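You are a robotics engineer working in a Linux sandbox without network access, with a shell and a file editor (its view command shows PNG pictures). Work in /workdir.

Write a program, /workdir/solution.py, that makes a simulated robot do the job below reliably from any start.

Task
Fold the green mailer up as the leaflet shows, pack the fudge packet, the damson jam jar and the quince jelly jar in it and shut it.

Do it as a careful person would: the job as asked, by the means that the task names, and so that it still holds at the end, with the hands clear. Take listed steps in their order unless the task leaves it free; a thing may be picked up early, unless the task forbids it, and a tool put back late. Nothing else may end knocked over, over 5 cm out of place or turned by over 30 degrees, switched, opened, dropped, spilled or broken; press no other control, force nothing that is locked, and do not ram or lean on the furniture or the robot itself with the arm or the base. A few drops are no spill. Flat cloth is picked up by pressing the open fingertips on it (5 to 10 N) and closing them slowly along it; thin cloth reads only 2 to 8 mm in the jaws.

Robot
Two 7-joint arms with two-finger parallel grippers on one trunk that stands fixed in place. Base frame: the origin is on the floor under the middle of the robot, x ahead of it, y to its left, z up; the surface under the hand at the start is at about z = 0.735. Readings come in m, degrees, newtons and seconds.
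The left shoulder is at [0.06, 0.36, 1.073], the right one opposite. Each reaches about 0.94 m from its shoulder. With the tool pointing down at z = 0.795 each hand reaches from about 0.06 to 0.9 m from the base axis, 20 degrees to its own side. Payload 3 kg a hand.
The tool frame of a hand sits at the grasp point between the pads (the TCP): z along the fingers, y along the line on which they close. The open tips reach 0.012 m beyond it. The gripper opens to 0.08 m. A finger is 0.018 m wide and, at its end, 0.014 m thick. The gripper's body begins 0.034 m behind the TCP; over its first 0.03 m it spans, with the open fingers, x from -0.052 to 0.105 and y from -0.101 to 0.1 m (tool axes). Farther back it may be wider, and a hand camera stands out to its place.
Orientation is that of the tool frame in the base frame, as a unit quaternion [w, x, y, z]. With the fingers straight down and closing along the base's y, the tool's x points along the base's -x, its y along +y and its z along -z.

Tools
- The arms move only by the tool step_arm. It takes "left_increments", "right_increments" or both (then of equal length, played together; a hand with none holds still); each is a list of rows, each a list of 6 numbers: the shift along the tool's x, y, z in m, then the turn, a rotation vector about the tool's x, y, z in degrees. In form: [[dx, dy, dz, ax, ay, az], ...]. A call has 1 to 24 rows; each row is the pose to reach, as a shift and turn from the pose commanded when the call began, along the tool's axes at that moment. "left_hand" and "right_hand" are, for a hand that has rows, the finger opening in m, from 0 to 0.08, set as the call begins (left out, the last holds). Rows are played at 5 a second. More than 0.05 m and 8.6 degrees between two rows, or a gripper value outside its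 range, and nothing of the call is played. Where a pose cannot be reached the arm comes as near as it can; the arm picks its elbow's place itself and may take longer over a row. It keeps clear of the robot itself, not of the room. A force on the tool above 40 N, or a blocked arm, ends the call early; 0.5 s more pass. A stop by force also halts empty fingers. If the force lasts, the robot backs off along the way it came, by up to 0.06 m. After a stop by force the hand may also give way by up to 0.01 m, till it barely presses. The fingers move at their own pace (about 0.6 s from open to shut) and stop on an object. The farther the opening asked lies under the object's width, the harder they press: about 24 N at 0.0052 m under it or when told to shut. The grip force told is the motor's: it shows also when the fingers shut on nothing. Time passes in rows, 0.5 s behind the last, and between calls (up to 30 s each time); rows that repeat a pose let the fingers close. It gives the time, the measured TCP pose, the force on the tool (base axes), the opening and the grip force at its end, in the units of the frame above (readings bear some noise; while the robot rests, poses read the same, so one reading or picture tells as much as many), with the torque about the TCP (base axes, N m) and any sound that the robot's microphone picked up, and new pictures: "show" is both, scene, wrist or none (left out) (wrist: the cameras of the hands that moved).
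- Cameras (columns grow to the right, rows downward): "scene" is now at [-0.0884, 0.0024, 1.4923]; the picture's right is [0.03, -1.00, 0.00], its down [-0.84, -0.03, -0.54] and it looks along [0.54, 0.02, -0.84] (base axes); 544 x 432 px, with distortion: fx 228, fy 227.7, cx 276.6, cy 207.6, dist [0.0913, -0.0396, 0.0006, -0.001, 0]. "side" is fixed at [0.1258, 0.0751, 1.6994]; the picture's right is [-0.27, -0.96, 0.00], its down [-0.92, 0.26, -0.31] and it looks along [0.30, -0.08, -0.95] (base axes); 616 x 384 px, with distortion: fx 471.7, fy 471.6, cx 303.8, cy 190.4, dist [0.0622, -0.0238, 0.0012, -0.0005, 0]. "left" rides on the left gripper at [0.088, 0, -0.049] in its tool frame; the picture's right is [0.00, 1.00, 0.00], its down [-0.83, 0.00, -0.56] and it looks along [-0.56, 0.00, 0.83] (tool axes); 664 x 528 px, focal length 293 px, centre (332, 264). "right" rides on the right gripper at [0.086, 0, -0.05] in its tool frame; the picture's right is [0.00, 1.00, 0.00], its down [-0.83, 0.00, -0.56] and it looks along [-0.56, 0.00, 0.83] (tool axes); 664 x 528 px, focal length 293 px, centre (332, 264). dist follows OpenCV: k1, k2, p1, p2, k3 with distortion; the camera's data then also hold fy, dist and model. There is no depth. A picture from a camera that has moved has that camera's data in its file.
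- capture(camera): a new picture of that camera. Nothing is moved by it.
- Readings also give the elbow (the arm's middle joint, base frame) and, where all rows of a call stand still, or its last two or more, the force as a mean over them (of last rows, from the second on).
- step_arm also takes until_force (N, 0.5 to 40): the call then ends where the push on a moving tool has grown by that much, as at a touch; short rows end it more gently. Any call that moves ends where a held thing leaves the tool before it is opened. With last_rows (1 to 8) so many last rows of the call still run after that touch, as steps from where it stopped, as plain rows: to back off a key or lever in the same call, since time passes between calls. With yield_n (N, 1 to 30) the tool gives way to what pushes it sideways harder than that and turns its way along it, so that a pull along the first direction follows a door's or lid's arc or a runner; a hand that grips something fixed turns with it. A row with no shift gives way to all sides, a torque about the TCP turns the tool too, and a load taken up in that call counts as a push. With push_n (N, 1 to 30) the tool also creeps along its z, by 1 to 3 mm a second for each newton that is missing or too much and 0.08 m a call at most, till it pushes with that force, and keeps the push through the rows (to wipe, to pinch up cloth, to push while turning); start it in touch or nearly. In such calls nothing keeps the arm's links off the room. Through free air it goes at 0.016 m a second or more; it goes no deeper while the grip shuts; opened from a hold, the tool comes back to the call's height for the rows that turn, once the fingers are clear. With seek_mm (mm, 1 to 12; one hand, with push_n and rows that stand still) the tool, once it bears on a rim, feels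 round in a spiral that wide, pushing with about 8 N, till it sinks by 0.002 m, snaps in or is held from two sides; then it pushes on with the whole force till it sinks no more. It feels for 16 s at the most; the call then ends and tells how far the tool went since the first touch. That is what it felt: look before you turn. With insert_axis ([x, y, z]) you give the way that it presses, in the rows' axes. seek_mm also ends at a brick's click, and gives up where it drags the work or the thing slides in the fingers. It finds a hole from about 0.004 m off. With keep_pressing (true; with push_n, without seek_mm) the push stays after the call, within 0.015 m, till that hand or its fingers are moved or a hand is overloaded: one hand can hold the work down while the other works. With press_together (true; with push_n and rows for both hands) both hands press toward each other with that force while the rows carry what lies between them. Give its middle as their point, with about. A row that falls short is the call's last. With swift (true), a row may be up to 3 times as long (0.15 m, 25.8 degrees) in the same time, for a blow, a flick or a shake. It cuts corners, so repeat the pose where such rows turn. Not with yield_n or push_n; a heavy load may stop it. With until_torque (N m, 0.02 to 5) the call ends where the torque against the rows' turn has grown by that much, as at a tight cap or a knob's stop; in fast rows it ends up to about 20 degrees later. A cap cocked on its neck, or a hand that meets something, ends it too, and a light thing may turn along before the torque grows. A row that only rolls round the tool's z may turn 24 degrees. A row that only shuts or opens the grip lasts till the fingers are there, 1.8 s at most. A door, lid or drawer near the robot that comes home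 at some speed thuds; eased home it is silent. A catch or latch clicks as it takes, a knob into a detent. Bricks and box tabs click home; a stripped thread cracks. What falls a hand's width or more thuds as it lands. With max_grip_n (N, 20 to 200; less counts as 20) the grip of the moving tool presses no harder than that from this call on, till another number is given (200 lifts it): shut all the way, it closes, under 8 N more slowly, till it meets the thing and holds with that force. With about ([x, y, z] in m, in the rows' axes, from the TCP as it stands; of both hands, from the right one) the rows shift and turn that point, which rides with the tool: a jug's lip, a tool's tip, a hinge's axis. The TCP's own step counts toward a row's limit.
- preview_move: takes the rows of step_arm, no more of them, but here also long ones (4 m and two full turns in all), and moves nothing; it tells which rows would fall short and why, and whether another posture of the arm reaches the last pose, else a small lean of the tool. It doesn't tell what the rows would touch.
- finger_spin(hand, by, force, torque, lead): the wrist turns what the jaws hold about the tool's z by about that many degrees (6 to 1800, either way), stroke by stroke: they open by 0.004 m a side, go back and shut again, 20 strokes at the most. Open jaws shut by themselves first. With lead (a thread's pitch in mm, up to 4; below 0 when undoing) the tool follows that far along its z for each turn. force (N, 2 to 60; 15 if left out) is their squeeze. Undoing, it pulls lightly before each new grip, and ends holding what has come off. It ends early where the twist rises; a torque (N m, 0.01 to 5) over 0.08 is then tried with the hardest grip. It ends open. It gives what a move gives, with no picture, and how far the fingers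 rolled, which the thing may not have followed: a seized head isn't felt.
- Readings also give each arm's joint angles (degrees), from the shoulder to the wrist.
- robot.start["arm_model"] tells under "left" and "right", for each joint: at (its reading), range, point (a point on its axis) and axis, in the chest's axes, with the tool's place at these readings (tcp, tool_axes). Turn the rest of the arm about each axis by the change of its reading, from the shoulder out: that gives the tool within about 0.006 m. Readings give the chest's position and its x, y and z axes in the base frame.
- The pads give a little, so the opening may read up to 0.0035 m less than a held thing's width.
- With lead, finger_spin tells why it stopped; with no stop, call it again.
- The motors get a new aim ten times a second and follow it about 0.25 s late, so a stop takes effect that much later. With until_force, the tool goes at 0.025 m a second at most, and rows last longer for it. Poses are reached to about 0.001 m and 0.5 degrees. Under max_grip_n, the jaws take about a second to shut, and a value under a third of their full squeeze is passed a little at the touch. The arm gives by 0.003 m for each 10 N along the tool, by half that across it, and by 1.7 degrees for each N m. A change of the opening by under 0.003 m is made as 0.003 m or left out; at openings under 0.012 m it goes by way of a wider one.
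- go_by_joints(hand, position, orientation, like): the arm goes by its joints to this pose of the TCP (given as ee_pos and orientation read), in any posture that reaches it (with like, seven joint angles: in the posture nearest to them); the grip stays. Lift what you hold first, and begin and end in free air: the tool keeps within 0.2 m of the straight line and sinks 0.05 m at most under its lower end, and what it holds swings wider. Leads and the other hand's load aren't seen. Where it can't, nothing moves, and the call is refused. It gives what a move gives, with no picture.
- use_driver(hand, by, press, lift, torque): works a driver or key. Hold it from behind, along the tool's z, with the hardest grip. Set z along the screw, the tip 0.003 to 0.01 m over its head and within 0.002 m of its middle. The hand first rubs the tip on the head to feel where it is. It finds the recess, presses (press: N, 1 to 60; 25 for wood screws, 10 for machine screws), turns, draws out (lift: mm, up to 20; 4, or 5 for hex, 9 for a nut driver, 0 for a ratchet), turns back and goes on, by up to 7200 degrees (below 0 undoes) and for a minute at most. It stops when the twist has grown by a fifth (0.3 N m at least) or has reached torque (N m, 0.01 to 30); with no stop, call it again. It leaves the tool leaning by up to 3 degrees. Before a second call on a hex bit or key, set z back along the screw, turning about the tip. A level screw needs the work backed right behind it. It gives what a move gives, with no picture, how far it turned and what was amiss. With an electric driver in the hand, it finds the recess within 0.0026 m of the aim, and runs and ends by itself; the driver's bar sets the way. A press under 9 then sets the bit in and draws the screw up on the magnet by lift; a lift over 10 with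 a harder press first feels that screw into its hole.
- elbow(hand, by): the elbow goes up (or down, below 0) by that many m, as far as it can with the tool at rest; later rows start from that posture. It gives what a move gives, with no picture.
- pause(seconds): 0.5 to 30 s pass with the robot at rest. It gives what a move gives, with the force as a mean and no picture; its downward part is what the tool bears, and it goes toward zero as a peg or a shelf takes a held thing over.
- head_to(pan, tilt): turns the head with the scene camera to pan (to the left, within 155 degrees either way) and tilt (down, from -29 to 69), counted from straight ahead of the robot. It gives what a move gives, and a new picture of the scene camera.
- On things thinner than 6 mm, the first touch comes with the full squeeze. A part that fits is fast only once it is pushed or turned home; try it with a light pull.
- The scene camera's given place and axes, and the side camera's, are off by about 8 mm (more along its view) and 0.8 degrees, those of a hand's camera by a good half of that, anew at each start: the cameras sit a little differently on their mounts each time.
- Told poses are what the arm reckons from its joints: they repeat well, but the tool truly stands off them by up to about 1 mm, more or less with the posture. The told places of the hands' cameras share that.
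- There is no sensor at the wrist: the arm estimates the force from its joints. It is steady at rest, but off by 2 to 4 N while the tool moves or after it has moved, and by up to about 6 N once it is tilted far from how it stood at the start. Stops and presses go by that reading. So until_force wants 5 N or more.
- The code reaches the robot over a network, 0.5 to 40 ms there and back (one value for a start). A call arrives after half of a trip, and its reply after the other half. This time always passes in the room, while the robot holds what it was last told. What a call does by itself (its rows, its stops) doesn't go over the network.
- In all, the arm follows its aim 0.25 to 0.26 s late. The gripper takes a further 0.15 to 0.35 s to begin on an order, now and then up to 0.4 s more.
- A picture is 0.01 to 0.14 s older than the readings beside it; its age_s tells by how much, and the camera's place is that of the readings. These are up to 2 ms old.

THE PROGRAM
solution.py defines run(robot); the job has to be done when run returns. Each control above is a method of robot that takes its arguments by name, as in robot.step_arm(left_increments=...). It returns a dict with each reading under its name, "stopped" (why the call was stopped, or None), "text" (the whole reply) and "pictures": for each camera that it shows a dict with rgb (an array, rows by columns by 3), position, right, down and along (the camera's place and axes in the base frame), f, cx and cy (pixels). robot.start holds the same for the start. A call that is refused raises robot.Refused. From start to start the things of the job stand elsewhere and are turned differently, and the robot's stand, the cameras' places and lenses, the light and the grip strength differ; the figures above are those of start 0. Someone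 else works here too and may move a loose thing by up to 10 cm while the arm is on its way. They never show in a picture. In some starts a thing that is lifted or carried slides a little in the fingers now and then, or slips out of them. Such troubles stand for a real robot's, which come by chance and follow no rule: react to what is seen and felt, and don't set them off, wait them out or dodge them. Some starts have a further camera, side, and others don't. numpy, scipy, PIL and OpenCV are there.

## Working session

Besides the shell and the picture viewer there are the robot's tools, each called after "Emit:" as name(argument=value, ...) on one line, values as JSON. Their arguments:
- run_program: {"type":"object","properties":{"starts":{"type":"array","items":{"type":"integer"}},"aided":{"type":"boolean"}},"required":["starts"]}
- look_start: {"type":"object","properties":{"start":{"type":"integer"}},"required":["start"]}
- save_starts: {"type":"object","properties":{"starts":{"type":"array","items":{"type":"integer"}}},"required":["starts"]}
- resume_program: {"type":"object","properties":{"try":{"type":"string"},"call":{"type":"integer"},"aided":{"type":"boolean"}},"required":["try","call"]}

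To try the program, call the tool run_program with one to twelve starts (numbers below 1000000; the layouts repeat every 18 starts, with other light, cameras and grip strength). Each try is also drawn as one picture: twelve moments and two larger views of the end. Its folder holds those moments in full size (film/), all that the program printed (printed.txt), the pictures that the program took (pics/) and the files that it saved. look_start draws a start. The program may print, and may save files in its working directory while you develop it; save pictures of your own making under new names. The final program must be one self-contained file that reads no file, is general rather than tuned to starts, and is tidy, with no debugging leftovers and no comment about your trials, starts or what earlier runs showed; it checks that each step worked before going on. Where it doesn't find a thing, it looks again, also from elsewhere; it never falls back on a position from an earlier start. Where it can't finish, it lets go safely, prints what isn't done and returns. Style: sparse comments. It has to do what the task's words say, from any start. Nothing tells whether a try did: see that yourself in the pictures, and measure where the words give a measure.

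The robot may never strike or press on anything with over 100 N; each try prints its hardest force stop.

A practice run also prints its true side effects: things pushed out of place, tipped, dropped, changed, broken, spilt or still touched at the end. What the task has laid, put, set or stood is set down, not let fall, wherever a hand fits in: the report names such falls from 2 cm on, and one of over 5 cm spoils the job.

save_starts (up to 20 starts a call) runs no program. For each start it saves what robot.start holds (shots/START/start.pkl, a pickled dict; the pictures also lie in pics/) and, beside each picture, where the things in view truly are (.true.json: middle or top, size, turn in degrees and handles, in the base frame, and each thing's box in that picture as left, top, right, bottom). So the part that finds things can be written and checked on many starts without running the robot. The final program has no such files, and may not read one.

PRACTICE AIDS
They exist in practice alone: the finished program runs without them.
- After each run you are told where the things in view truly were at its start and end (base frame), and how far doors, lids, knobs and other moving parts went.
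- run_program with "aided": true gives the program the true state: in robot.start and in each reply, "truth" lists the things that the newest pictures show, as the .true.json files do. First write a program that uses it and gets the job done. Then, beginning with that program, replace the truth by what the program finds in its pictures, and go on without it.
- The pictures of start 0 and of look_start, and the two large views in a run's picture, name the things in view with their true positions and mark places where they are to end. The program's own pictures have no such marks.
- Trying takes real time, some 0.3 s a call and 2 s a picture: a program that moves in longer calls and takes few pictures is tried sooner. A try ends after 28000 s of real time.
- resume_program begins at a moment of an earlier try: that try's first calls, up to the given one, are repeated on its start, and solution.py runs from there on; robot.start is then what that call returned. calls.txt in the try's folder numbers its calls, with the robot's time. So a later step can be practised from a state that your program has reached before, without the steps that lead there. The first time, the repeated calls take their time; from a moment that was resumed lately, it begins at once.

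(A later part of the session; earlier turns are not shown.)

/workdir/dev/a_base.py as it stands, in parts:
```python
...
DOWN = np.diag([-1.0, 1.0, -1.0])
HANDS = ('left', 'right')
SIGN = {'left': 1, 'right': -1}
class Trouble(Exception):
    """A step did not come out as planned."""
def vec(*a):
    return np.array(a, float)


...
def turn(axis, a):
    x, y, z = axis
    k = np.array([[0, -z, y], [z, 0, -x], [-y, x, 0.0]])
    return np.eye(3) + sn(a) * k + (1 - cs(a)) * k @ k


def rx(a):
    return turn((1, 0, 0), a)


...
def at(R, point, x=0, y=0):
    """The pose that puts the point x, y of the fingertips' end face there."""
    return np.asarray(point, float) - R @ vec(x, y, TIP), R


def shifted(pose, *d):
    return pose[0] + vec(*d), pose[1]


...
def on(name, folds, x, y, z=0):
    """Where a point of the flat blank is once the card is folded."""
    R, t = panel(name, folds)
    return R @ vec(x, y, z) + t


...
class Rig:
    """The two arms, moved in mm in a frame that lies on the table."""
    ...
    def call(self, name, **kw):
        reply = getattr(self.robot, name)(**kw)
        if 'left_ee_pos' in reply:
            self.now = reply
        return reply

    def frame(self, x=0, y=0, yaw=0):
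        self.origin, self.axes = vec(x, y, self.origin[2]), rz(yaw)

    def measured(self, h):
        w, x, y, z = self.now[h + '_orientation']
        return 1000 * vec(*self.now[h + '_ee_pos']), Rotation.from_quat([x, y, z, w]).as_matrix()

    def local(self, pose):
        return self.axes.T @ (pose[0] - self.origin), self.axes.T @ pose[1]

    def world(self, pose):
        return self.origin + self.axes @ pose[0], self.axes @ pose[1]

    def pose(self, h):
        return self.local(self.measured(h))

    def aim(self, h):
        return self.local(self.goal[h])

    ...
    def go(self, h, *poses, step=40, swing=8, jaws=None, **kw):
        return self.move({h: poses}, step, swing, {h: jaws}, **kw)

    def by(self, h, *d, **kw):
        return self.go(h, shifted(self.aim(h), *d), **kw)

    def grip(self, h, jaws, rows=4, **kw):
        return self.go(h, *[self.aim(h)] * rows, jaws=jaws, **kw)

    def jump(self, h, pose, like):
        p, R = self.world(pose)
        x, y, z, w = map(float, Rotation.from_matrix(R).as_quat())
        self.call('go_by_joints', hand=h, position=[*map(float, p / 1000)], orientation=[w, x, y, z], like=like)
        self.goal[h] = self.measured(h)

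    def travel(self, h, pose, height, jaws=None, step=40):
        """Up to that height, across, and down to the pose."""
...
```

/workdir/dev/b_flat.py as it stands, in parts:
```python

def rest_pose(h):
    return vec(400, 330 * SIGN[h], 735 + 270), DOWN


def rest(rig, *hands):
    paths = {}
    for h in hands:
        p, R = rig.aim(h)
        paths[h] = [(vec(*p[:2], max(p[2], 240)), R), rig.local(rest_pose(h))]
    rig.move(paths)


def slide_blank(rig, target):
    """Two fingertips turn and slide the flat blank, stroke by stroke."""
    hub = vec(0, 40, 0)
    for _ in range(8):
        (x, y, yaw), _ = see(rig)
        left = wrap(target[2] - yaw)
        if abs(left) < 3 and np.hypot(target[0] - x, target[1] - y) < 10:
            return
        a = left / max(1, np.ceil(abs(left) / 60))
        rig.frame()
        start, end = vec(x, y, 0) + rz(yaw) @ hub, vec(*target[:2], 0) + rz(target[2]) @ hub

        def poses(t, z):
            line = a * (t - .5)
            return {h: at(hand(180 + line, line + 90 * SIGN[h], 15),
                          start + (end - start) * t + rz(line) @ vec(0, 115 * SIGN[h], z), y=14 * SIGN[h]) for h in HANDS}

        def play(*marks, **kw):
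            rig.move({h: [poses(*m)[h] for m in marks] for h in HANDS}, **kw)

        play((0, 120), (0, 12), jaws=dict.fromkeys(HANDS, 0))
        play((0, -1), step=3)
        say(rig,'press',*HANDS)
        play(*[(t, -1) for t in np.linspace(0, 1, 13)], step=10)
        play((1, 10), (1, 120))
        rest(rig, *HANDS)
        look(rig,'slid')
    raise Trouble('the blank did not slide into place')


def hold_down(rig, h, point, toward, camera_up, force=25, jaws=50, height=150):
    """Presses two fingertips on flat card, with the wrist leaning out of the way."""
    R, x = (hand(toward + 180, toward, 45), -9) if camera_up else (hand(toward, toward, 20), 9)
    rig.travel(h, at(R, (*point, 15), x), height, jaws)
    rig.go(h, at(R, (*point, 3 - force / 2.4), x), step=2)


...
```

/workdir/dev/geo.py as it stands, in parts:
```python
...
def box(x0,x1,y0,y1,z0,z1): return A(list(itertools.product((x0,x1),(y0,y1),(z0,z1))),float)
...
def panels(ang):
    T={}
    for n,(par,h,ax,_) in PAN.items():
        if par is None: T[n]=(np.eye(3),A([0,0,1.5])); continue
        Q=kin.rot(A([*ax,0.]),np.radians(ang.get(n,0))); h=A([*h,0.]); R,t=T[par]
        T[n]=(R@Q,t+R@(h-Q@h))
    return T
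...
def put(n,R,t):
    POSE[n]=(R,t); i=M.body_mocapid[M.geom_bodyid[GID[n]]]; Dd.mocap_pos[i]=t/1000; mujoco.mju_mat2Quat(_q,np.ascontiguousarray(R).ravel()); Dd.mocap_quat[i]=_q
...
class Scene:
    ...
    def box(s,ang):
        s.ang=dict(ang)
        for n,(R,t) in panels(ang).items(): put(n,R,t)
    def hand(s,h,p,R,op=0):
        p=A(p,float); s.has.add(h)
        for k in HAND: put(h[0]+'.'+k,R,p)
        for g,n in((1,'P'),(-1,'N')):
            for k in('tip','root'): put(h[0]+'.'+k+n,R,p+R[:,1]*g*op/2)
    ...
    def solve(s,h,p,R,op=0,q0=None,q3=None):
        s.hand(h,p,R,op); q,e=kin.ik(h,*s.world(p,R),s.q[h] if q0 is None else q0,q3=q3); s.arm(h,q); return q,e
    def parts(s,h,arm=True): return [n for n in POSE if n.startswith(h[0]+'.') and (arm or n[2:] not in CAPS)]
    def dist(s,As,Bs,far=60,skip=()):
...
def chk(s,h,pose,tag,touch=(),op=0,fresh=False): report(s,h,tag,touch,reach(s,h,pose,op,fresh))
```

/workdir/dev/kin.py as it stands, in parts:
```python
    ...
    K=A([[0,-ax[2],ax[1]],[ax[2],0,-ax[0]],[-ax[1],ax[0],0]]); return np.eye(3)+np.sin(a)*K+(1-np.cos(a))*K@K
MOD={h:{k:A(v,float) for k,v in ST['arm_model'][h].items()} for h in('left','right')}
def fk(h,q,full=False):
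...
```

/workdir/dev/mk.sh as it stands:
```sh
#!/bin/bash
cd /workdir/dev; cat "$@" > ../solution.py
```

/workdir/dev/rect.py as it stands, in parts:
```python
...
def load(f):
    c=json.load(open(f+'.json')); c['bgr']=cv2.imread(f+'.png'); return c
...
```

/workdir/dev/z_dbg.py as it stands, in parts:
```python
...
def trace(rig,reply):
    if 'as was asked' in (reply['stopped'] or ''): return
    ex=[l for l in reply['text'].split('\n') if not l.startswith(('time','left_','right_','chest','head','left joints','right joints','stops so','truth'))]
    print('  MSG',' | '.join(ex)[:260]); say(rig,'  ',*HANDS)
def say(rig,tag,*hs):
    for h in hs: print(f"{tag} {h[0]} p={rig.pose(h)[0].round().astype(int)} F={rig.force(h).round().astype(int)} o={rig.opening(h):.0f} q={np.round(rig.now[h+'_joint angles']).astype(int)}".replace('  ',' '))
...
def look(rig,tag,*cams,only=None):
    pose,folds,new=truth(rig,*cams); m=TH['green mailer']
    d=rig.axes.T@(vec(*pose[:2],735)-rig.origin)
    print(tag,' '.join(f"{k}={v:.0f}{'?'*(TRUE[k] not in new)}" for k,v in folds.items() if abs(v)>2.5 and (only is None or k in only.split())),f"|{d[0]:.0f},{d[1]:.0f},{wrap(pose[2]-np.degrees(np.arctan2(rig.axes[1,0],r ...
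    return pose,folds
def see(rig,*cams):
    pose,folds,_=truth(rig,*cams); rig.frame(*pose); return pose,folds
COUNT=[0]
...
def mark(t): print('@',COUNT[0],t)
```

```bash
cd /workdir/dev; cat > t5.py <<'E'
from geo import *
def lifter(a,lean,x):
    R=hand(0,-90,lean); sg=np.sign(R[1,1])
    p=on('front',{'front':a},x,-112,-1.5)+vec(0,8.5,-14) if a<55 else on('front',{'front':a},x,-96,-1.5)
    return at(R,p,0,14*sg)
def wall(f,b,x,lean):
    "front grasp with the base rolled up by b about the back hinge"
    c=vec(0,49,1.5); R=rx(90-f)@hand(0,0,lean); p=on('front',{'front':f},x,-94)
    return c+rx(-b)@(p-c),rx(-b)@R
for cx,cy in ((.275,.1),(.275,.16),(.455,.1)):
  s=Scene(cx,cy,-90); print('cx',cx,cy)
  s.box({}); R=hand(270,90,45); chk(s,'left',at(R,(-45,18,3),-9),'hold',['base'],40,True)
  for a,l in((0,30),(30,30),(60,25),(112,10)):
    s.box({'front':a}); chk(s,'right',lifter(a,l,55),f' f{a}',['front'],0,a==0)
  s.box({'front':68}); chk(s,'right',wall(68,0,60,20),' grasp',['front'],3)
  chk(s,'left',at(R,(-55,98,3),-9),'hold2',['back'],40)
  for f,b in((68,0),(50,45),(45,70),(45,97)):
    T=panels({'front':f,'back':b}); c=vec(0,49,1.5)
    for n,(Q,t) in T.items(): put(n,rx(-b)@Q,c+rx(-b)@(t-c))
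    chk(s,'right',wall(f,b,60,20),f' roll{b}',['front'],3); print('     holder-card',s.dist(s.parts('left'),['base','outL','topL','inL','front','fearL']))
E
python3 t5.py
```

```text
cx 0.275 0.1
hold: q=[ 16  28  15 142  19  53  14] box[6.6 l.plug back] touch[0.0 l.tipP base] arm[-] table(9.6, 'l.plug') side 0.39
 f0: q=[ 54  33  26 140 -89  43  70] box[23.5 r.tipN fearR] touch[-0.4 r.tipN front] arm[69.4 r.body l.cam] table(-30.9, 'r.body') side 0.22
 f30: q=[ 52  27  27 142 -85  41  65] box[23.5 r.tipN fearR] touch[-0.4 r.tipN front] arm[63.3 r.body l.cam] table(0.8, 'r.body') side 0.25
 f60: q=[ 46  22  28 144 -79  34  56] box[23.5 r.tipN fearR] touch[-1.4 r.tipN front] arm[58.8 r.body l.cam] table(35.2, 'r.body') side 0.28
 f112: q=[ 33  22  30 145 -61  22  28] box[23.5 r.tipN fearR] touch[0.0 r.tipN front] arm[13.7 r.body l.body] table(71.4, 'r.body') side 0.31
 grasp: q=[  41   22   23  144 -128   21   93] box[7.7 r.body front] touch[0.0 r.tipP front] arm[43.6 r.body l.body] table(29.0, 'r.body') side 0.29
hold2: q=[ 14  33  11 129  14  61  14] box[0.0 l.tipP bearL] touch[0.0 l.tipP back] arm[99.1 l.cam r.body] table(9.6, 'l.plug') side 0.40
 roll0: q=[  41   22   23  144 -128   21   93] box[7.7 r.body front] touch[0.0 r.tipP front] arm[99.1 r.body l.cam] table(29.0, 'r.body') side 0.29
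     holder-card (37.5, 'l.tipP', 'outL')
 roll45: q=[  58   22  -11  130 -126  -26   90] box[7.7 r.body front] touch[0.0 r.tipP front] arm[61.6 r.body l.l5d] table(111.1, 'r.cam') side 0.30
     holder-card (37.2, 'l.tipP', 'outL')
 roll70: q=[  19   39   28  106 -159  -33  119] IKERR box[7.7 r.body front] touch[0.0 r.tipP front] arm[7.2 r.l6 l.l5d] table(114.9, 'r.body') side 0.34
     holder-card (18.1, 'l.cam', 'front')
 roll97: q=[  18   60   21   68 -156  -33  119] IKERR box[7.7 r.body front] touch[0.0 r.tipP front] arm[11.0 r.plug l.l5d] table(63.1, 'r.body') side 0.34
     holder-card (-13.5, 'l.cam', 'front')
cx 0.275 0.16
hold: q=[ 12  25  11 146  15  52  10] box[6.6 l.plug back] touch[0.0 l.tipP base] arm[-] table(9.6, 'l.plug') side 0.41
 f0: q=[ 59  37  23 130 -82  43  63] box[23.5 r.tipN fearR] touch[-0.4 r.tipN front] arm[69.4 r.body l.cam] table(-30.9, 'r.body') side 0.20
 f30: q=[ 57  31  25 133 -78  43  59] box[23.5 r.tipN fearR] touch[-0.4 r.tipN front] arm[63.3 r.body l.cam] table(0.8, 'r.body') side 0.22
 f60: q=[ 51  27  26 135 -73  37  50] box[23.5 r.tipN fearR] touch[-1.4 r.tipN front] arm[58.8 r.body l.cam] table(35.2, 'r.body') side 0.25
 f112: q=[ 37  27  30 135 -56  27  25] box[23.5 r.tipN fearR] touch[0.0 r.tipN front] arm[13.7 r.body l.body] table(71.4, 'r.body') side 0.28
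 grasp: q=[  51   26   17  136 -118   19   85] box[7.7 r.body front] touch[0.0 r.tipP front] arm[43.6 r.body l.body] table(29.0, 'r.body') side 0.26
hold2: q=[ 11  30   7 133  11  61   9] box[0.0 l.tipP bearL] touch[0.0 l.tipP back] arm[99.1 l.cam r.body] table(9.6, 'l.plug') side 0.42
 roll0: q=[  51   26   17  136 -118   19   85] box[7.7 r.body front] touch[0.0 r.tipP front] arm[99.1 r.body l.cam] table(29.0, 'r.body') side 0.26
     holder-card (37.5, 'l.tipP', 'outL')
 roll45: q=[  75   30  -25  119 -122  -33   96] box[7.7 r.body front] touch[0.0 r.tipP front] arm[55.6 r.l6 l.l5t] table(111.1, 'r.cam') side 0.25
     holder-card (37.2, 'l.tipP', 'outL')
 roll70: q=[  33   43   17   95 -153  -33  119] IKERR box[7.7 r.body front] touch[0.0 r.tipP front] arm[5.8 r.l6 l.l5d] table(114.9, 'r.body') side 0.29
     holder-card (18.1, 'l.cam', 'front')
 roll97: q=[  31   64    6   52 -145  -33  119] IKERR box[7.7 r.body front] touch[0.0 r.tipP front] arm[3.9 r.plug l.l5d] table(63.1, 'r.body') side 0.29
     holder-card (-13.5, 'l.cam', 'front')
cx 0.455 0.1
hold: q=[ 12  43  10 108   9  72  16] box[6.6 l.plug back] touch[0.0 l.tipP base] arm[-] table(9.6, 'l.plug') side 0.40
 f0: q=[ 51  34   6 131 -96  28  57] box[23.5 r.tipN fearR] touch[-0.4 r.tipN front] arm[69.4 r.body l.cam] table(-30.9, 'r.body') side 0.26
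 f30: q=[ 50  29   6 133 -91  27  52] box[23.5 r.tipN fearR] touch[-0.4 r.tipN front] arm[63.3 r.body l.cam] table(0.8, 'r.body') side 0.27
 f60: q=[ 45  26   6 133 -80  22  37] box[23.5 r.tipN fearR] touch[-1.4 r.tipN front] arm[58.8 r.body l.cam] table(35.2, 'r.body') side 0.30
 f112: q=[ 29  28  18 130 -47  21  -3] box[23.5 r.tipN fearR] touch[0.0 r.tipN front] arm[13.7 r.body l.body] table(71.4, 'r.body') side 0.33
 grasp: q=[  29   31   15  126 -136    8   80] box[7.7 r.body front] touch[0.0 r.tipP front] arm[43.6 r.body l.body] table(29.0, 'r.body') side 0.33
hold2: q=[11 53  9 88  6 83 15] box[0.0 l.tipP bearL] touch[0.0 l.tipP back] arm[99.1 l.cam r.body] table(9.6, 'l.plug') side 0.41
 roll0: q=[  29   31   15  126 -136    8   80] box[7.7 r.body front] touch[0.0 r.tipP front] arm[99.1 r.body l.cam] table(29.0, 'r.body') side 0.33
     holder-card (37.5, 'l.tipP', 'outL')
 roll45: q=[  32   40    6   95 -156  -33  109] IKERR box[7.7 r.body front] touch[0.0 r.tipP front] arm[47.7 r.l6 l.l5t] table(111.1, 'r.cam') side 0.32
     holder-card (37.2, 'l.tipP', 'outL')
 roll70: q=[  22   60   16   55 -164  -33  119] IKERR box[7.7 r.body front] touch[0.0 r.tipP front] arm[22.9 r.body l.body] table(114.9, 'r.body') side 0.33
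     holder-card (18.1, 'l.cam', 'front')
 roll97: q=[ 30  69 -54  35 -98 -33 116] IKERR box[7.7 r.body front] touch[0.0 r.tipP front] arm[11.3 r.body l.body] table(63.1, 'r.body') side 0.36
     holder-card (-13.5, 'l.cam', 'front')
```

```bash
cd /workdir/dev; python3 - <<'E'
s=open('b_flat.py').read()
i=s.index('def hold_down')
s=s[:i]+'''def hold_down(rig, h, point, toward, force=18, jaws=45):
    """Presses two fingertips on flat card, with the wrist leaning out of the way."""
    R = hand(toward + 180, toward, 45)
    rig.travel(h, at(R, (*point, 15), -9), 150, jaws)
    rig.go(h, at(R, (*point, 3 - force / 2.4), -9), step=3)


def wall_grasp(h, angle, x=60, lean=0, height=45, roll=0):
    """The pose that holds the front wall, with the base rolled up about the back crease."""
    out = 90 + 90 * SIGN[h]
    hinge = vec(0, 49, 1.5)
    p = on('front', {'front': angle}, -SIGN[h] * x, -49 - height)
    return hinge + rx(-roll) @ (p - hinge), rx(90 - angle - roll) @ hand(out, out, lean)


def fold_front(rig):
    """A finger comes up under the front wall, which juts out over the table's edge."""
    def finger(a):
        R = hand(0, -90, np.interp(a, (30, 60, 112), (30, 25, 10)))
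        edge = on('front', {'front': a}, 55, -112, -1.5) + vec(0, 8.5, -14)
        return at(R, edge if a < 55 else on('front', {'front': a}, 55, -96, -1.5), 0, 14 * np.sign(R[1, 1]))

    hold_down(rig, 'left', (-45, 18), 90)
    say(rig,'hold','left')
    rig.travel('right', shifted(finger(0), 0, -14, 0), 100, 0)
    say(rig,'under','right')
    rig.go('right', finger(0), step=3)
    say(rig,'touch','right'); look(rig,'touch','right')
    rig.go('right', *map(finger, range(5, 41, 5)))
    say(rig,'40','right'); look(rig,'40','right')
    rig.go('right', *map(finger, range(45, 116, 5)))
    say(rig,'115',*HANDS); look(rig,'115','right')
    rig.go('right', *map(finger, range(110, 54, -5)), shifted(finger(55), 0, -10, 70))
    look(rig,'rel','right')


def grasp_wall(rig, h, angle, x=60, lean=0):
    rig.go(h, wall_grasp(h, angle, x, lean, 100), jaws=40)
    rig.go(h, wall_grasp(h, angle, x, lean), step=12)
    rig.grip(h, 0)


def fold_back(rig, front):
    """The base is rolled up by the front wall while the lid is held flat."""
    rig.by('left', 0, 0, 25, step=10)
    hold_down(rig, 'left', (-55, 165), 180)
    say(rig,'hold2','left')

    def roll(*angles):
        rig.go('right', *[wall_grasp('right', front - np.interp(b, (20, 80), (0, 18)), roll=b) for b in angles])

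    for a in (0,25,50,75):
        roll(*range(a+5,a+26,5)); say(rig,f'roll{a+25}',*HANDS); look(rig,'  ','scene','side')
    roll(*range(95, 59, -5)); look(rig,'60','scene','side')
    rig.go('left', shifted(rig.aim('left'), 0, 0, 20), shifted(rig.aim('left'), -150, 0, 80), step=15)
    roll(*range(55, -1, -5))
'''
s=s.replace("line + 90 * SIGN[h], 15)","line + 90 * SIGN[h], 8)")
open('b_flat.py','w').write(s)
E
cat > m4.py <<'E'
def run(robot):
    rig=Rig(robot); COUNT[0]=34
    slide_blank(rig,(318,100,-90)); see(rig); mark('slid')
    fold_front(rig); mark('front')
    _,f=see(rig,'right'); grasp_wall(rig,'right',f['front']); say(rig,'grasp','right'); look(rig,'grasp','right'); mark('grasped')
    fold_back(rig,f['front']); look(rig,'back','scene','side'); mark('back')
E
./mk.sh a_base.py z_dbg.py b_flat.py m4.py
```

```text
(no output)
```

Emit:
resume_program(try="042_start4", call=34, aided=true)

```text
start 4: the program crashed; ended at 72 s after 7 calls; force stops 0; side effects: treat fudge broken; picture: runs/047_start4/film.png
truly, at the start (base frame, m): green mailer middle [0.458, 0.042, 0.736], turned 40.0 degrees; fudge packet middle [0.344, -0.242, 0.744], turned 117.0 degrees; green mailer inside top [0.455, 0.046, 0.738], turned 40.0 degrees; damson jam jar middle [0.414, 0.286, 0.755], turned -87.0 degrees; quince jelly jar middle [0.563, 0.285, 0.755], turned -8.0 degrees; green mailer left front ear middle [0.424, -0.088, 0.736], turned to -0.0 degrees (shut 90.0, open 0.0); green mailer left outer wall middle [0.363, -0.036, 0.736], turned to -0.0 degrees (shut 90.0, open 0.0); green mailer left wall top middle [0.336, -0.058, 0.736], turned to -0.0 degrees (shut 90.0, open 0.0); green mailer left inner wall middle [0.31, -0.079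, 0.736], turned to -0.0 degrees (shut 90.0, open 0.0); green mailer front wall middle [0.509, -0.019, 0.736], turned to 0.0 degrees (shut 90.0, open 0.0); green mailer right inner wall middle [0.605, 0.164, 0.736], turned to -0.0 degrees (shut 90.0, open 0.0); green mailer left back ear middle [0.324, 0.034, 0.736], turned to 0.0 degrees (shut 90.0, open 0.0); green mailer right wall top middle [0.579, 0.143, 0.736], turned to -0.0 degrees (shut 90.0, open 0.0); green mailer right lid wing middle [0.435, 0.23, 0.736], turned to 0.0 degrees (shut 90.0, open 0.0); green mailer right back ear middle [0.491, 0.173, 0.736], turned to 0.0 degrees (shut 90.0, open 0.0); green mailer back wall middle [0.406, 0.105, 0.736], turned to -0.0 degrees (shut 90.0, open 0.0)
truly, at the end (base frame, m): green mailer middle [0.376, 0.046, 0.737], turned -28.0 degrees; fudge packet middle [0.42, -0.44, 0.744], turned -180.0 degrees; green mailer inside top [0.378, 0.049, 0.738], turned -28.0 degrees; damson jam jar middle [0.381, 0.47, 0.755], turned -87.0 degrees; quince jelly jar middle [0.5, 0.47, 0.755], turned -8.0 degrees; green mailer left lid wing middle [0.361, 0.234, 0.737], turned to 0.1 degrees (shut 90.0, open 0.0); green mailer tuck flap middle [0.487, 0.252, 0.737], turned to 0.0 degrees (shut 90.0, open 0.0); green mailer lid middle [0.452, 0.186, 0.737], turned to 0.0 degrees (shut 90.0, open 0.0); green mailer right front ear middle [0.435, -0.075, 0.737], turned to 0.1 degrees (shut 90.0, open 0.0); green mailer left back ear middle [0.318, 0.167, 0.737], turned to 0.2 degrees (shut 90.0, open 0.0); green mailer back wall middle [0.415, 0.117, 0.737], turned to -0.0 degrees (shut 90.0, open 0.0); green mailer front wall middle [0.338, -0.025, 0.737], turned to -0.0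 degrees (shut 90.0, open 0.0); green mailer right lid wing middle [0.542, 0.137, 0.737], turned to 0.1 degrees (shut 90.0, open 0.0); green mailer right outer wall middle [0.484, -0.012, 0.737], turned to 0.0 degrees (shut 90.0, open 0.0); green mailer left outer wall middle [0.268, 0.104, 0.737], turned to -0.0 degrees (shut 90.0, open 0.0); green mailer right wall top middle [0.515, -0.029, 0.737], turned to 0.0 degrees (shut 90.0, open 0.0)
truly, parts that move: green mailer left front ear turns from 90 (shut) to 0 (open) degrees: -0 at the start, -0 to 0.1 on the way, 0.1 at the end; green mailer left outer wall turns from 90 (shut) to 0 (open) degrees: -0 at the start, -0 to -0 on the way, -0 at the end; green mailer left wall top turns from 90 (shut) to 0 (open) degrees: -0 at the start, -0.1 to -0 on the way, -0.1 at the end; green mailer left inner wall turns from 90 (shut) to 0 (open) degrees: -0 at the start, -0 to -0 on the way, -0 at the end; green mailer front wall turns from 90 (shut) to 0 (open) degrees: 0 at the start, 0 to 0 on the way, -0 at the end; green mailer right inner wall turns from 90 (shut) to 0 (open) degrees: -0 at the start, -0 to -0 on the way, -0 at the end; green mailer left back ear turns from 90 (shut) to 0 (open) degrees: 0 at the start, 0 to 0.2 on the way, 0.2 at the end; green mailer right wall top turns from 90 (shut) to 0 (open) degrees: -0 at the start, -0 to -0 on the way, 0 at the end
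press l p=[443 78 16] F=[-2 1 8] o=0 q=[ 30 28  7 143 12  2 47]
press r p=[ 522 -112  16] F=[-2 -2 8] o=0 q=[ 16 33 10 130  8 17 -5]
  MSG the right forearm leant on something, up to 23 N | stopped in row 10 (right hand): the arm was blocked (forearm on something outside); the commanded pose is now the measured one
  l p=[400 278 258] F=[ 0 0 -1] o=0 q=[-30 -38 43 158 34 58 -22]
  r p=[ 366 -194 256] F=[0 0 1] o=0 q=[ 60 -36 -34 161 -22 50 54]
Traceback (most recent call last):
  File "solution.py", line 346, in run
    slide_blank(rig,(318,100,-90)); see(rig); mark('slid')
    ~~~~~~~~~~~^^^^^^^^^^^^^^^^^^^
  File "solution.py", line 283, in slide_blank
    rest(rig, *HANDS)
    ~~~~^^^^^^^^^^^^^
  File "solution.py", line 255, in rest
    rig.move(paths)
    ~~~~~~~~^^^^^^^
  File "solution.py", line 176, in move
    raise Trouble('the arm met something')
<run_path>.Trouble: the arm met something
```

View /workdir/runs/047_start4/film.png

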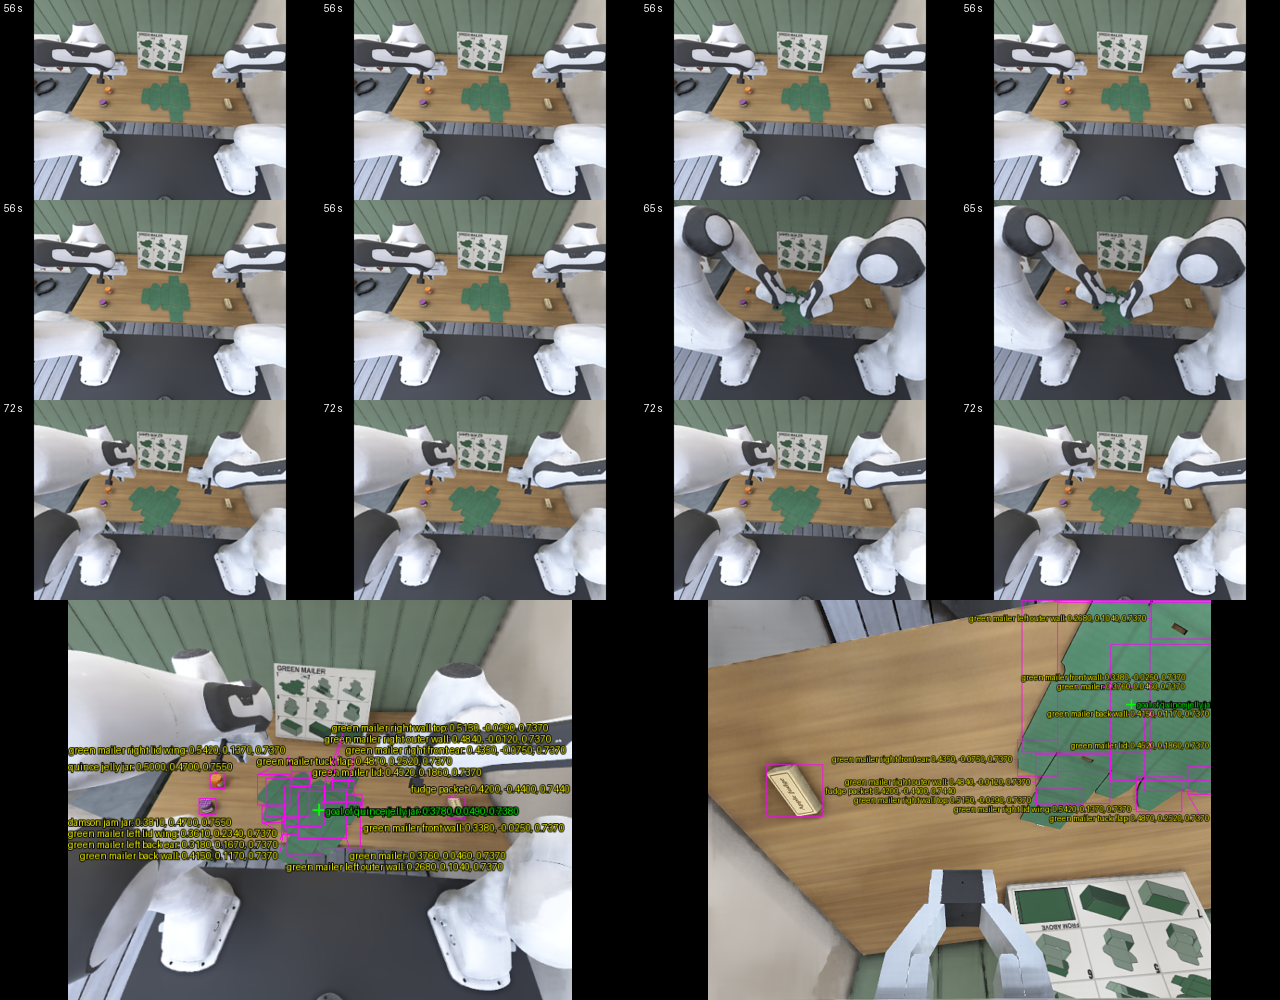

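```bash
cd /workdir/dev; python3 - <<'E'
s=open('a_base.py').read()
i=s.index('    def jump(')
s=s[:i]+'''    def posture(self, h, pose):
        """Joint angles for a pose in the base frame, with the elbow up and the wrist clear of its stops."""
        model = {k: np.array(v, float) for k, v in self.robot.start['arm_model'][h].items()}
        low, high = model['range'].T
        chest, axes = 1000 * vec(*self.now['chest_position']), np.array(self.now['chest_axes']).T
        goal, facing = axes.T @ (pose[0] - chest), axes.T @ pose[1]
        found = []
        for q5, q7 in ((0, -30), (70, -130), (-70, 60), (70, 20), (-70, -100)):
            q = vec(0, 25, 0, 130, q5, 40, q7)
            for _ in range(40):
                R, t, points, spins = np.eye(3), np.zeros(3), [], []
                for point, axis, a in zip(1000 * model['point'], model['axis'], q - model['at']):
                    points.append(R @ point + t)
                    spins.append(R @ axis / np.linalg.norm(axis))
                    Q = turn(spins[-1], a)
                    R, t = Q @ R, Q @ (t - points[-1]) + points[-1]
                tcp = R @ (1000 * model['tcp']) + t
                miss = np.r_[goal - tcp, 300 * Rotation.from_matrix(facing @ model['tool_axes'] @ R.T).as_rotvec()]
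                if np.linalg.norm(miss) < 1:
                    cramp = np.maximum(0, 40 - np.minimum(q - low, high - q)).sum()
                    found.append((abs(q[4]) + 3 * cramp + 5 * max(0, 10 - q[5]), list(q)))
                    break
                J = np.vstack([np.cross(spins, tcp - np.array(points)).T, 300 * np.array(spins).T])
                J[:, 2] = 0
                d = np.degrees(J.T @ np.linalg.solve(J @ J.T + 100 * np.eye(6), miss))
                q = np.clip(q + d * min(1, 20 / np.abs(d).max()), low + 3, high - 3)
        return [*map(float, min(found)[1])] if found else None

    def jump(self, h, pose):
        """A long way through free air, gone by the joints so that the elbow does not wander."""
        p, R = self.world(pose)
        x, y, z, w = map(float, Rotation.from_matrix(R).as_quat())
        like = self.posture(h, (p, R)) or self.now[h + '_joint angles']
        try:
            reply = self.call('go_by_joints', hand=h, position=[*map(float, p / 1000)], orientation=[w, x, y, z], like=like)
        except self.robot.Refused as why:
            print('  REFUSED',why)
            return self.go(h, pose)
        self.goal[h] = self.measured(h)
        if reply['stopped']:
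            trace(self, reply)
            raise Trouble('the arm met something')

    def rise(self, h, height):
        p, R = self.aim(h)
        if p[2] < height - 1:
            self.go(h, (vec(*p[:2], height), R))

    def travel(self, h, pose, height, jaws=None, step=40):
        """Up to that height, across, and down to the pose."""
        self.rise(h, height)
        self.jump(h, (vec(*pose[0][:2], max(height, pose[0][2])), pose[1]))
        self.go(h, pose, step=step, jaws=jaws)
'''
open('a_base.py','w').write(s)
s=open('b_flat.py').read()
i=s.index('def rest_pose'); j=s.index('def slide_blank')
s=s[:i]+'''def rest(rig, *hands, height=150):
    for h in hands:
        rig.rise(h, height)
        rig.jump(h, rig.local((vec(470, 340 * SIGN[h], rig.origin[2] + 230), DOWN)))


'''+s[j:]
s=s.replace("""        play((0, 120), (0, 12), jaws=dict.fromkeys(HANDS, 0))
        play((0, -1), step=3)""","""        for h in HANDS:
            rig.jump(h, poses(0, 120)[h])
        play((0, 12), jaws=dict.fromkeys(HANDS, 0))
        play((0, -2), step=3)""").replace("(t, -1) for t","(t, -2) for t")
open('b_flat.py','w').write(s)
import pickle
st=pickle.load(open('../shots/0/start.pkl','rb')); print([k for k in st]); print(st['arm_model']['left']['range'])
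E
cat > t6.py <<'E'
from a_base import *
import pickle,time,types
st=pickle.load(open('../shots/0/start.pkl','rb'))
rig=Rig(types.SimpleNamespace(start=st)); rig.frame(275,100,-90)
for h,p in(('right',at(hand(0,-90,30),(55,-120,100))),('left',at(hand(270,90,45),(-45,18,150))),('left',at(hand(0,180,45),(-55,165,150))),('right',rig.local((vec(470,-340,965),DOWN)))):
    t=time.time(); print(np.round(rig.posture(h,rig.world(p))),time.time()-t)
E
python3 t6.py
```

```text
['stopped', 'text', 'time', 'left_ee_pos', 'left_orientation', 'left_wrist_force', 'left_moment', 'left_opening', 'left_grip_force', 'left_joint angles', 'left_elbow', 'right_ee_pos', 'right_orientation', 'right_wrist_force', 'right_moment', 'right_opening', 'right_grip_force', 'right_joint angles', 'right_elbow', 'chest position', 'chest axes', 'head pan, tilt', 'pictures', 'arm_model']
[[-164.0, 164.0], [-99.0, 99.0], [-164.0, 164.0], [6.0, 174.0], [-164.0, 164.0], [-33.0, 179.0], [-209.0, 119.0]]Traceback (most recent call last):
  File "/workdir/dev/t6.py", line 6, in <module>
    t=time.time(); print(np.round(rig.posture(h,rig.world(p))),time.time()-t)
                                  ~~~~~~~~~~~^^^^^^^^^^^^^^^^
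  File "/workdir/dev/a_base.py", line 193, in posture
    chest, axes = 1000 * vec(*self.now['chest_position']), np.array(self.now['chest_axes']).T
                              ~~~~~~~~^^^^^^^^^^^^^^^^^^
KeyError: 'chest_position'
```

```bash
cd /workdir/dev; ls; cat a_base.py
```

```text
a_base.py
b_flat.py
e1.py
e10.py
e11.py
e12.py
e2.py
e3.py
e4.py
e5.py
e6.py
e7.py
e8.py
e9.py
geo.py
kin.py
last.sh
lay.py
lib0.py
lib1.py
m1.py
m2.py
m3.py
m4.py
mk.sh
rect.py
t1.py
t2.py
t3.py
t4.py
t5.py
t6.py
top.py
z_dbg.py
import numpy as np
import cv2
from scipy.optimize import least_squares
from scipy.spatial.transform import Rotation

TIP = 12.3
DOWN = np.diag([-1.0, 1.0, -1.0])
HANDS = ('left', 'right')
SIGN = {'left': 1, 'right': -1}


class Trouble(Exception):
    """A step did not come out as planned."""


def vec(*a):
    return np.array(a, float)


def cs(a):
    return np.cos(np.radians(a))


def sn(a):
    return np.sin(np.radians(a))


def wrap(a, period=360):
    return (a + period / 2) % period - period / 2


def turn(axis, a):
    x, y, z = axis
    k = np.array([[0, -z, y], [z, 0, -x], [-y, x, 0.0]])
    return np.eye(3) + sn(a) * k + (1 - cs(a)) * k @ k


def rx(a):
    return turn((1, 0, 0), a)


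def ry(a):
    return turn((0, 1, 0), a)


def rz(a):
    return turn((0, 0, 1), a)


def hand(camera, toward=0, lean=0):
    """Fingers down, camera at one azimuth, the wrist leaning toward another."""
    return turn((-sn(toward), cs(toward), 0), lean) @ rz(camera - 180) @ DOWN


def at(R, point, x=0, y=0):
    """The pose that puts the point x, y of the fingertips' end face there."""
    return np.asarray(point, float) - R @ vec(x, y, TIP), R


def shifted(pose, *d):
    return pose[0] + vec(*d), pose[1]


# The mailer's own frame, in mm: x along the base, y toward the lid.
HINGES = {'front': ('base', (0, -49), (-1, 0)), 'back': ('base', (0, 49), (1, 0)),
          'lid': ('back', (0, 112), (1, 0)), 'flap': ('lid', (0, 206.6), (1, 0))}
for _end, _s in (('L', -1), ('R', 1)):
    for _name, _parent, _x in (('fear', 'front', 87.4), ('bear', 'back', 87.4), ('out', 'base', 90.8),
                               ('top', 'out' + _end, 153.8), ('in', 'top' + _end, 160.6), ('wing', 'lid', 79.6)):
        HINGES[_name + _end] = (_parent, (_s * _x, 0), (0, -_s))


def panel(name, folds):
    if name == 'base':
        return np.eye(3), vec(0, 0, 1.5)
    parent, point, axis = HINGES[name]
    R, t = panel(parent, folds)
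    Q, point = turn((*axis, 0), folds.get(name, 0)), vec(*point, 0)
    return R @ Q, t + R @ (point - Q @ point)


def on(name, folds, x, y, z=0):
    """Where a point of the flat blank is once the card is folded."""
    R, t = panel(name, folds)
    return R @ vec(x, y, z) + t


def against(R, name, folds, x, y, face=-1, gap=0):
    """The pose in which the shut fingertips touch a panel's outer (-1) or inner face."""
    normal = panel(name, folds)[0][:, 2] * face
    off = 1.5 + gap + 9 * abs(normal @ R[:, 0]) + 14 * abs(normal @ R[:, 1])
    return at(R, on(name, folds, x, y) + normal * off)


class Rig:
    """The two arms, moved in mm in a frame that lies on the table."""

    def __init__(self, robot):
        self.robot, self.now = robot, robot.start
        self.origin, self.axes = vec(0, 0, 735), np.eye(3)
        self.goal = {h: self.measured(h) for h in HANDS}
        self.load = {}

    def call(self, name, **kw):
        reply = getattr(self.robot, name)(**kw)
        if 'left_ee_pos' in reply:
            self.now = reply
        return reply

    def frame(self, x=0, y=0, yaw=0):
        self.origin, self.axes = vec(x, y, self.origin[2]), rz(yaw)

    def measured(self, h):
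        w, x, y, z = self.now[h + '_orientation']
        return 1000 * vec(*self.now[h + '_ee_pos']), Rotation.from_quat([x, y, z, w]).as_matrix()

    def local(self, pose):
        return self.axes.T @ (pose[0] - self.origin), self.axes.T @ pose[1]

    def world(self, pose):
        return self.origin + self.axes @ pose[0], self.axes @ pose[1]

    def pose(self, h):
        return self.local(self.measured(h))

    def aim(self, h):
        return self.local(self.goal[h])

    def force(self, h):
        return self.axes.T @ vec(*self.now[h + '_wrist_force'])

    def opening(self, h):
        return 1000 * self.now[h + '_opening']

    def rows(self, paths, step, swing):
        """Cuts paths with equally many poses into rows that are played together."""
        rows, last = {h: [] for h in paths}, dict(self.goal)
        for poses in zip(*paths.values()):
            ends = {h: self.world(p) for h, p in zip(paths, poses)}
            spin = {h: Rotation.from_matrix(last[h][1].T @ R).as_rotvec() for h, (_, R) in ends.items()}
            n = max(max(np.linalg.norm(ends[h][0] - last[h][0]) / step, np.degrees(np.linalg.norm(spin[h])) / swing)
                    for h in ends)
            n = max(1, int(np.ceil(n - 1e-6)))
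            for h, (p, _) in ends.items():
                p0, R0 = last[h]
                rows[h] += [(p0 + (p - p0) * i / n, R0 @ Rotation.from_rotvec(spin[h] * i / n).as_matrix())
                            for i in range(1, n + 1)]
            last.update(ends)
        return rows

    def move(self, paths, step=40, swing=8, jaws=None, **kw):
        """Follows the paths; returns why it was stopped, if it was."""
        rows = self.rows(paths, step, swing)
        self.heard = ''
        for first in range(0, len(rows[next(iter(paths))]), 24):
            args = dict(kw)
            for h in paths:
                p0, R0 = self.goal[h]
                args[h + '_increments'] = [
                    [*map(float, R0.T @ (p - p0) / 1000), *map(float, Rotation.from_matrix(R0.T @ R).as_rotvec(degrees=True))]
                    for p, R in rows[h][first:first + 24]]
                if first == 0 and jaws and jaws.get(h) is not None:
                    args[h + '_hand'] = jaws[h] / 1000
            reply = self.call('step_arm', **args)
            self.heard += reply['text']
            for h in paths:
                self.goal[h] = rows[h][first:first + 24][-1]
            short = 'as far as the arm can' in reply['text']
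            if short or reply['stopped']:
                trace(self, reply)
                for h in paths:
                    self.goal[h] = self.measured(h)
                if short:
                    raise Trouble('a pose is out of reach')
                if 'as was asked' not in reply['stopped'] and 'left the tool' not in reply['stopped']:
                    raise Trouble('the arm met something')
                return reply['stopped']
        return None

    def go(self, h, *poses, step=40, swing=8, jaws=None, **kw):
        return self.move({h: poses}, step, swing, {h: jaws}, **kw)

    def by(self, h, *d, **kw):
        return self.go(h, shifted(self.aim(h), *d), **kw)

    def grip(self, h, jaws, rows=4, **kw):
        return self.go(h, *[self.aim(h)] * rows, jaws=jaws, **kw)

    def posture(self, h, pose):
        """Joint angles for a pose in the base frame, with the elbow up and the wrist clear of its stops."""
        model = {k: np.array(v, float) for k, v in self.robot.start['arm_model'][h].items()}
        low, high = model['range'].T
        chest, axes = 1000 * vec(*self.now['chest_position']), np.array(self.now['chest_axes']).T
        goal, facing = axes.T @ (pose[0] - chest), axes.T @ pose[1]
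        found = []
        for q5, q7 in ((0, -30), (70, -130), (-70, 60), (70, 20), (-70, -100)):
            q = vec(0, 25, 0, 130, q5, 40, q7)
            for _ in range(40):
                R, t, points, spins = np.eye(3), np.zeros(3), [], []
                for point, axis, a in zip(1000 * model['point'], model['axis'], q - model['at']):
                    points.append(R @ point + t)
                    spins.append(R @ axis / np.linalg.norm(axis))
                    Q = turn(spins[-1], a)
                    R, t = Q @ R, Q @ (t - points[-1]) + points[-1]
                tcp = R @ (1000 * model['tcp']) + t
                miss = np.r_[goal - tcp, 300 * Rotation.from_matrix(facing @ model['tool_axes'] @ R.T).as_rotvec()]
                if np.linalg.norm(miss) < 1:
                    cramp = np.maximum(0, 40 - np.minimum(q - low, high - q)).sum()
                    found.append((abs(q[4]) + 3 * cramp + 5 * max(0, 10 - q[5]), list(q)))
                    break
                J = np.vstack([np.cross(spins, tcp - np.array(points)).T, 300 * np.array(spins).T])
                J[:, 2] = 0
                d = np.degrees(J.T @ np.linalg.solve(J @ J.T + 100 * np.eye(6), miss))
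                q = np.clip(q + d * min(1, 20 / np.abs(d).max()), low + 3, high - 3)
        return [*map(float, min(found)[1])] if found else None

    def jump(self, h, pose):
        """A long way through free air, gone by the joints so that the elbow does not wander."""
        p, R = self.world(pose)
        x, y, z, w = map(float, Rotation.from_matrix(R).as_quat())
        like = self.posture(h, (p, R)) or self.now[h + '_joint angles']
        try:
            reply = self.call('go_by_joints', hand=h, position=[*map(float, p / 1000)], orientation=[w, x, y, z], like=like)
        except self.robot.Refused as why:
            print('  REFUSED',why)
            return self.go(h, pose)
        self.goal[h] = self.measured(h)
        if reply['stopped']:
            trace(self, reply)
            raise Trouble('the arm met something')

    def rise(self, h, height):
        p, R = self.aim(h)
        if p[2] < height - 1:
            self.go(h, (vec(*p[:2], height), R))

    def travel(self, h, pose, height, jaws=None, step=40):
        """Up to that height, across, and down to the pose."""
        self.rise(h, height)
        self.jump(h, (vec(*pose[0][:2], max(height, pose[0][2])), pose[1]))
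        self.go(h, pose, step=step, jaws=jaws)
```

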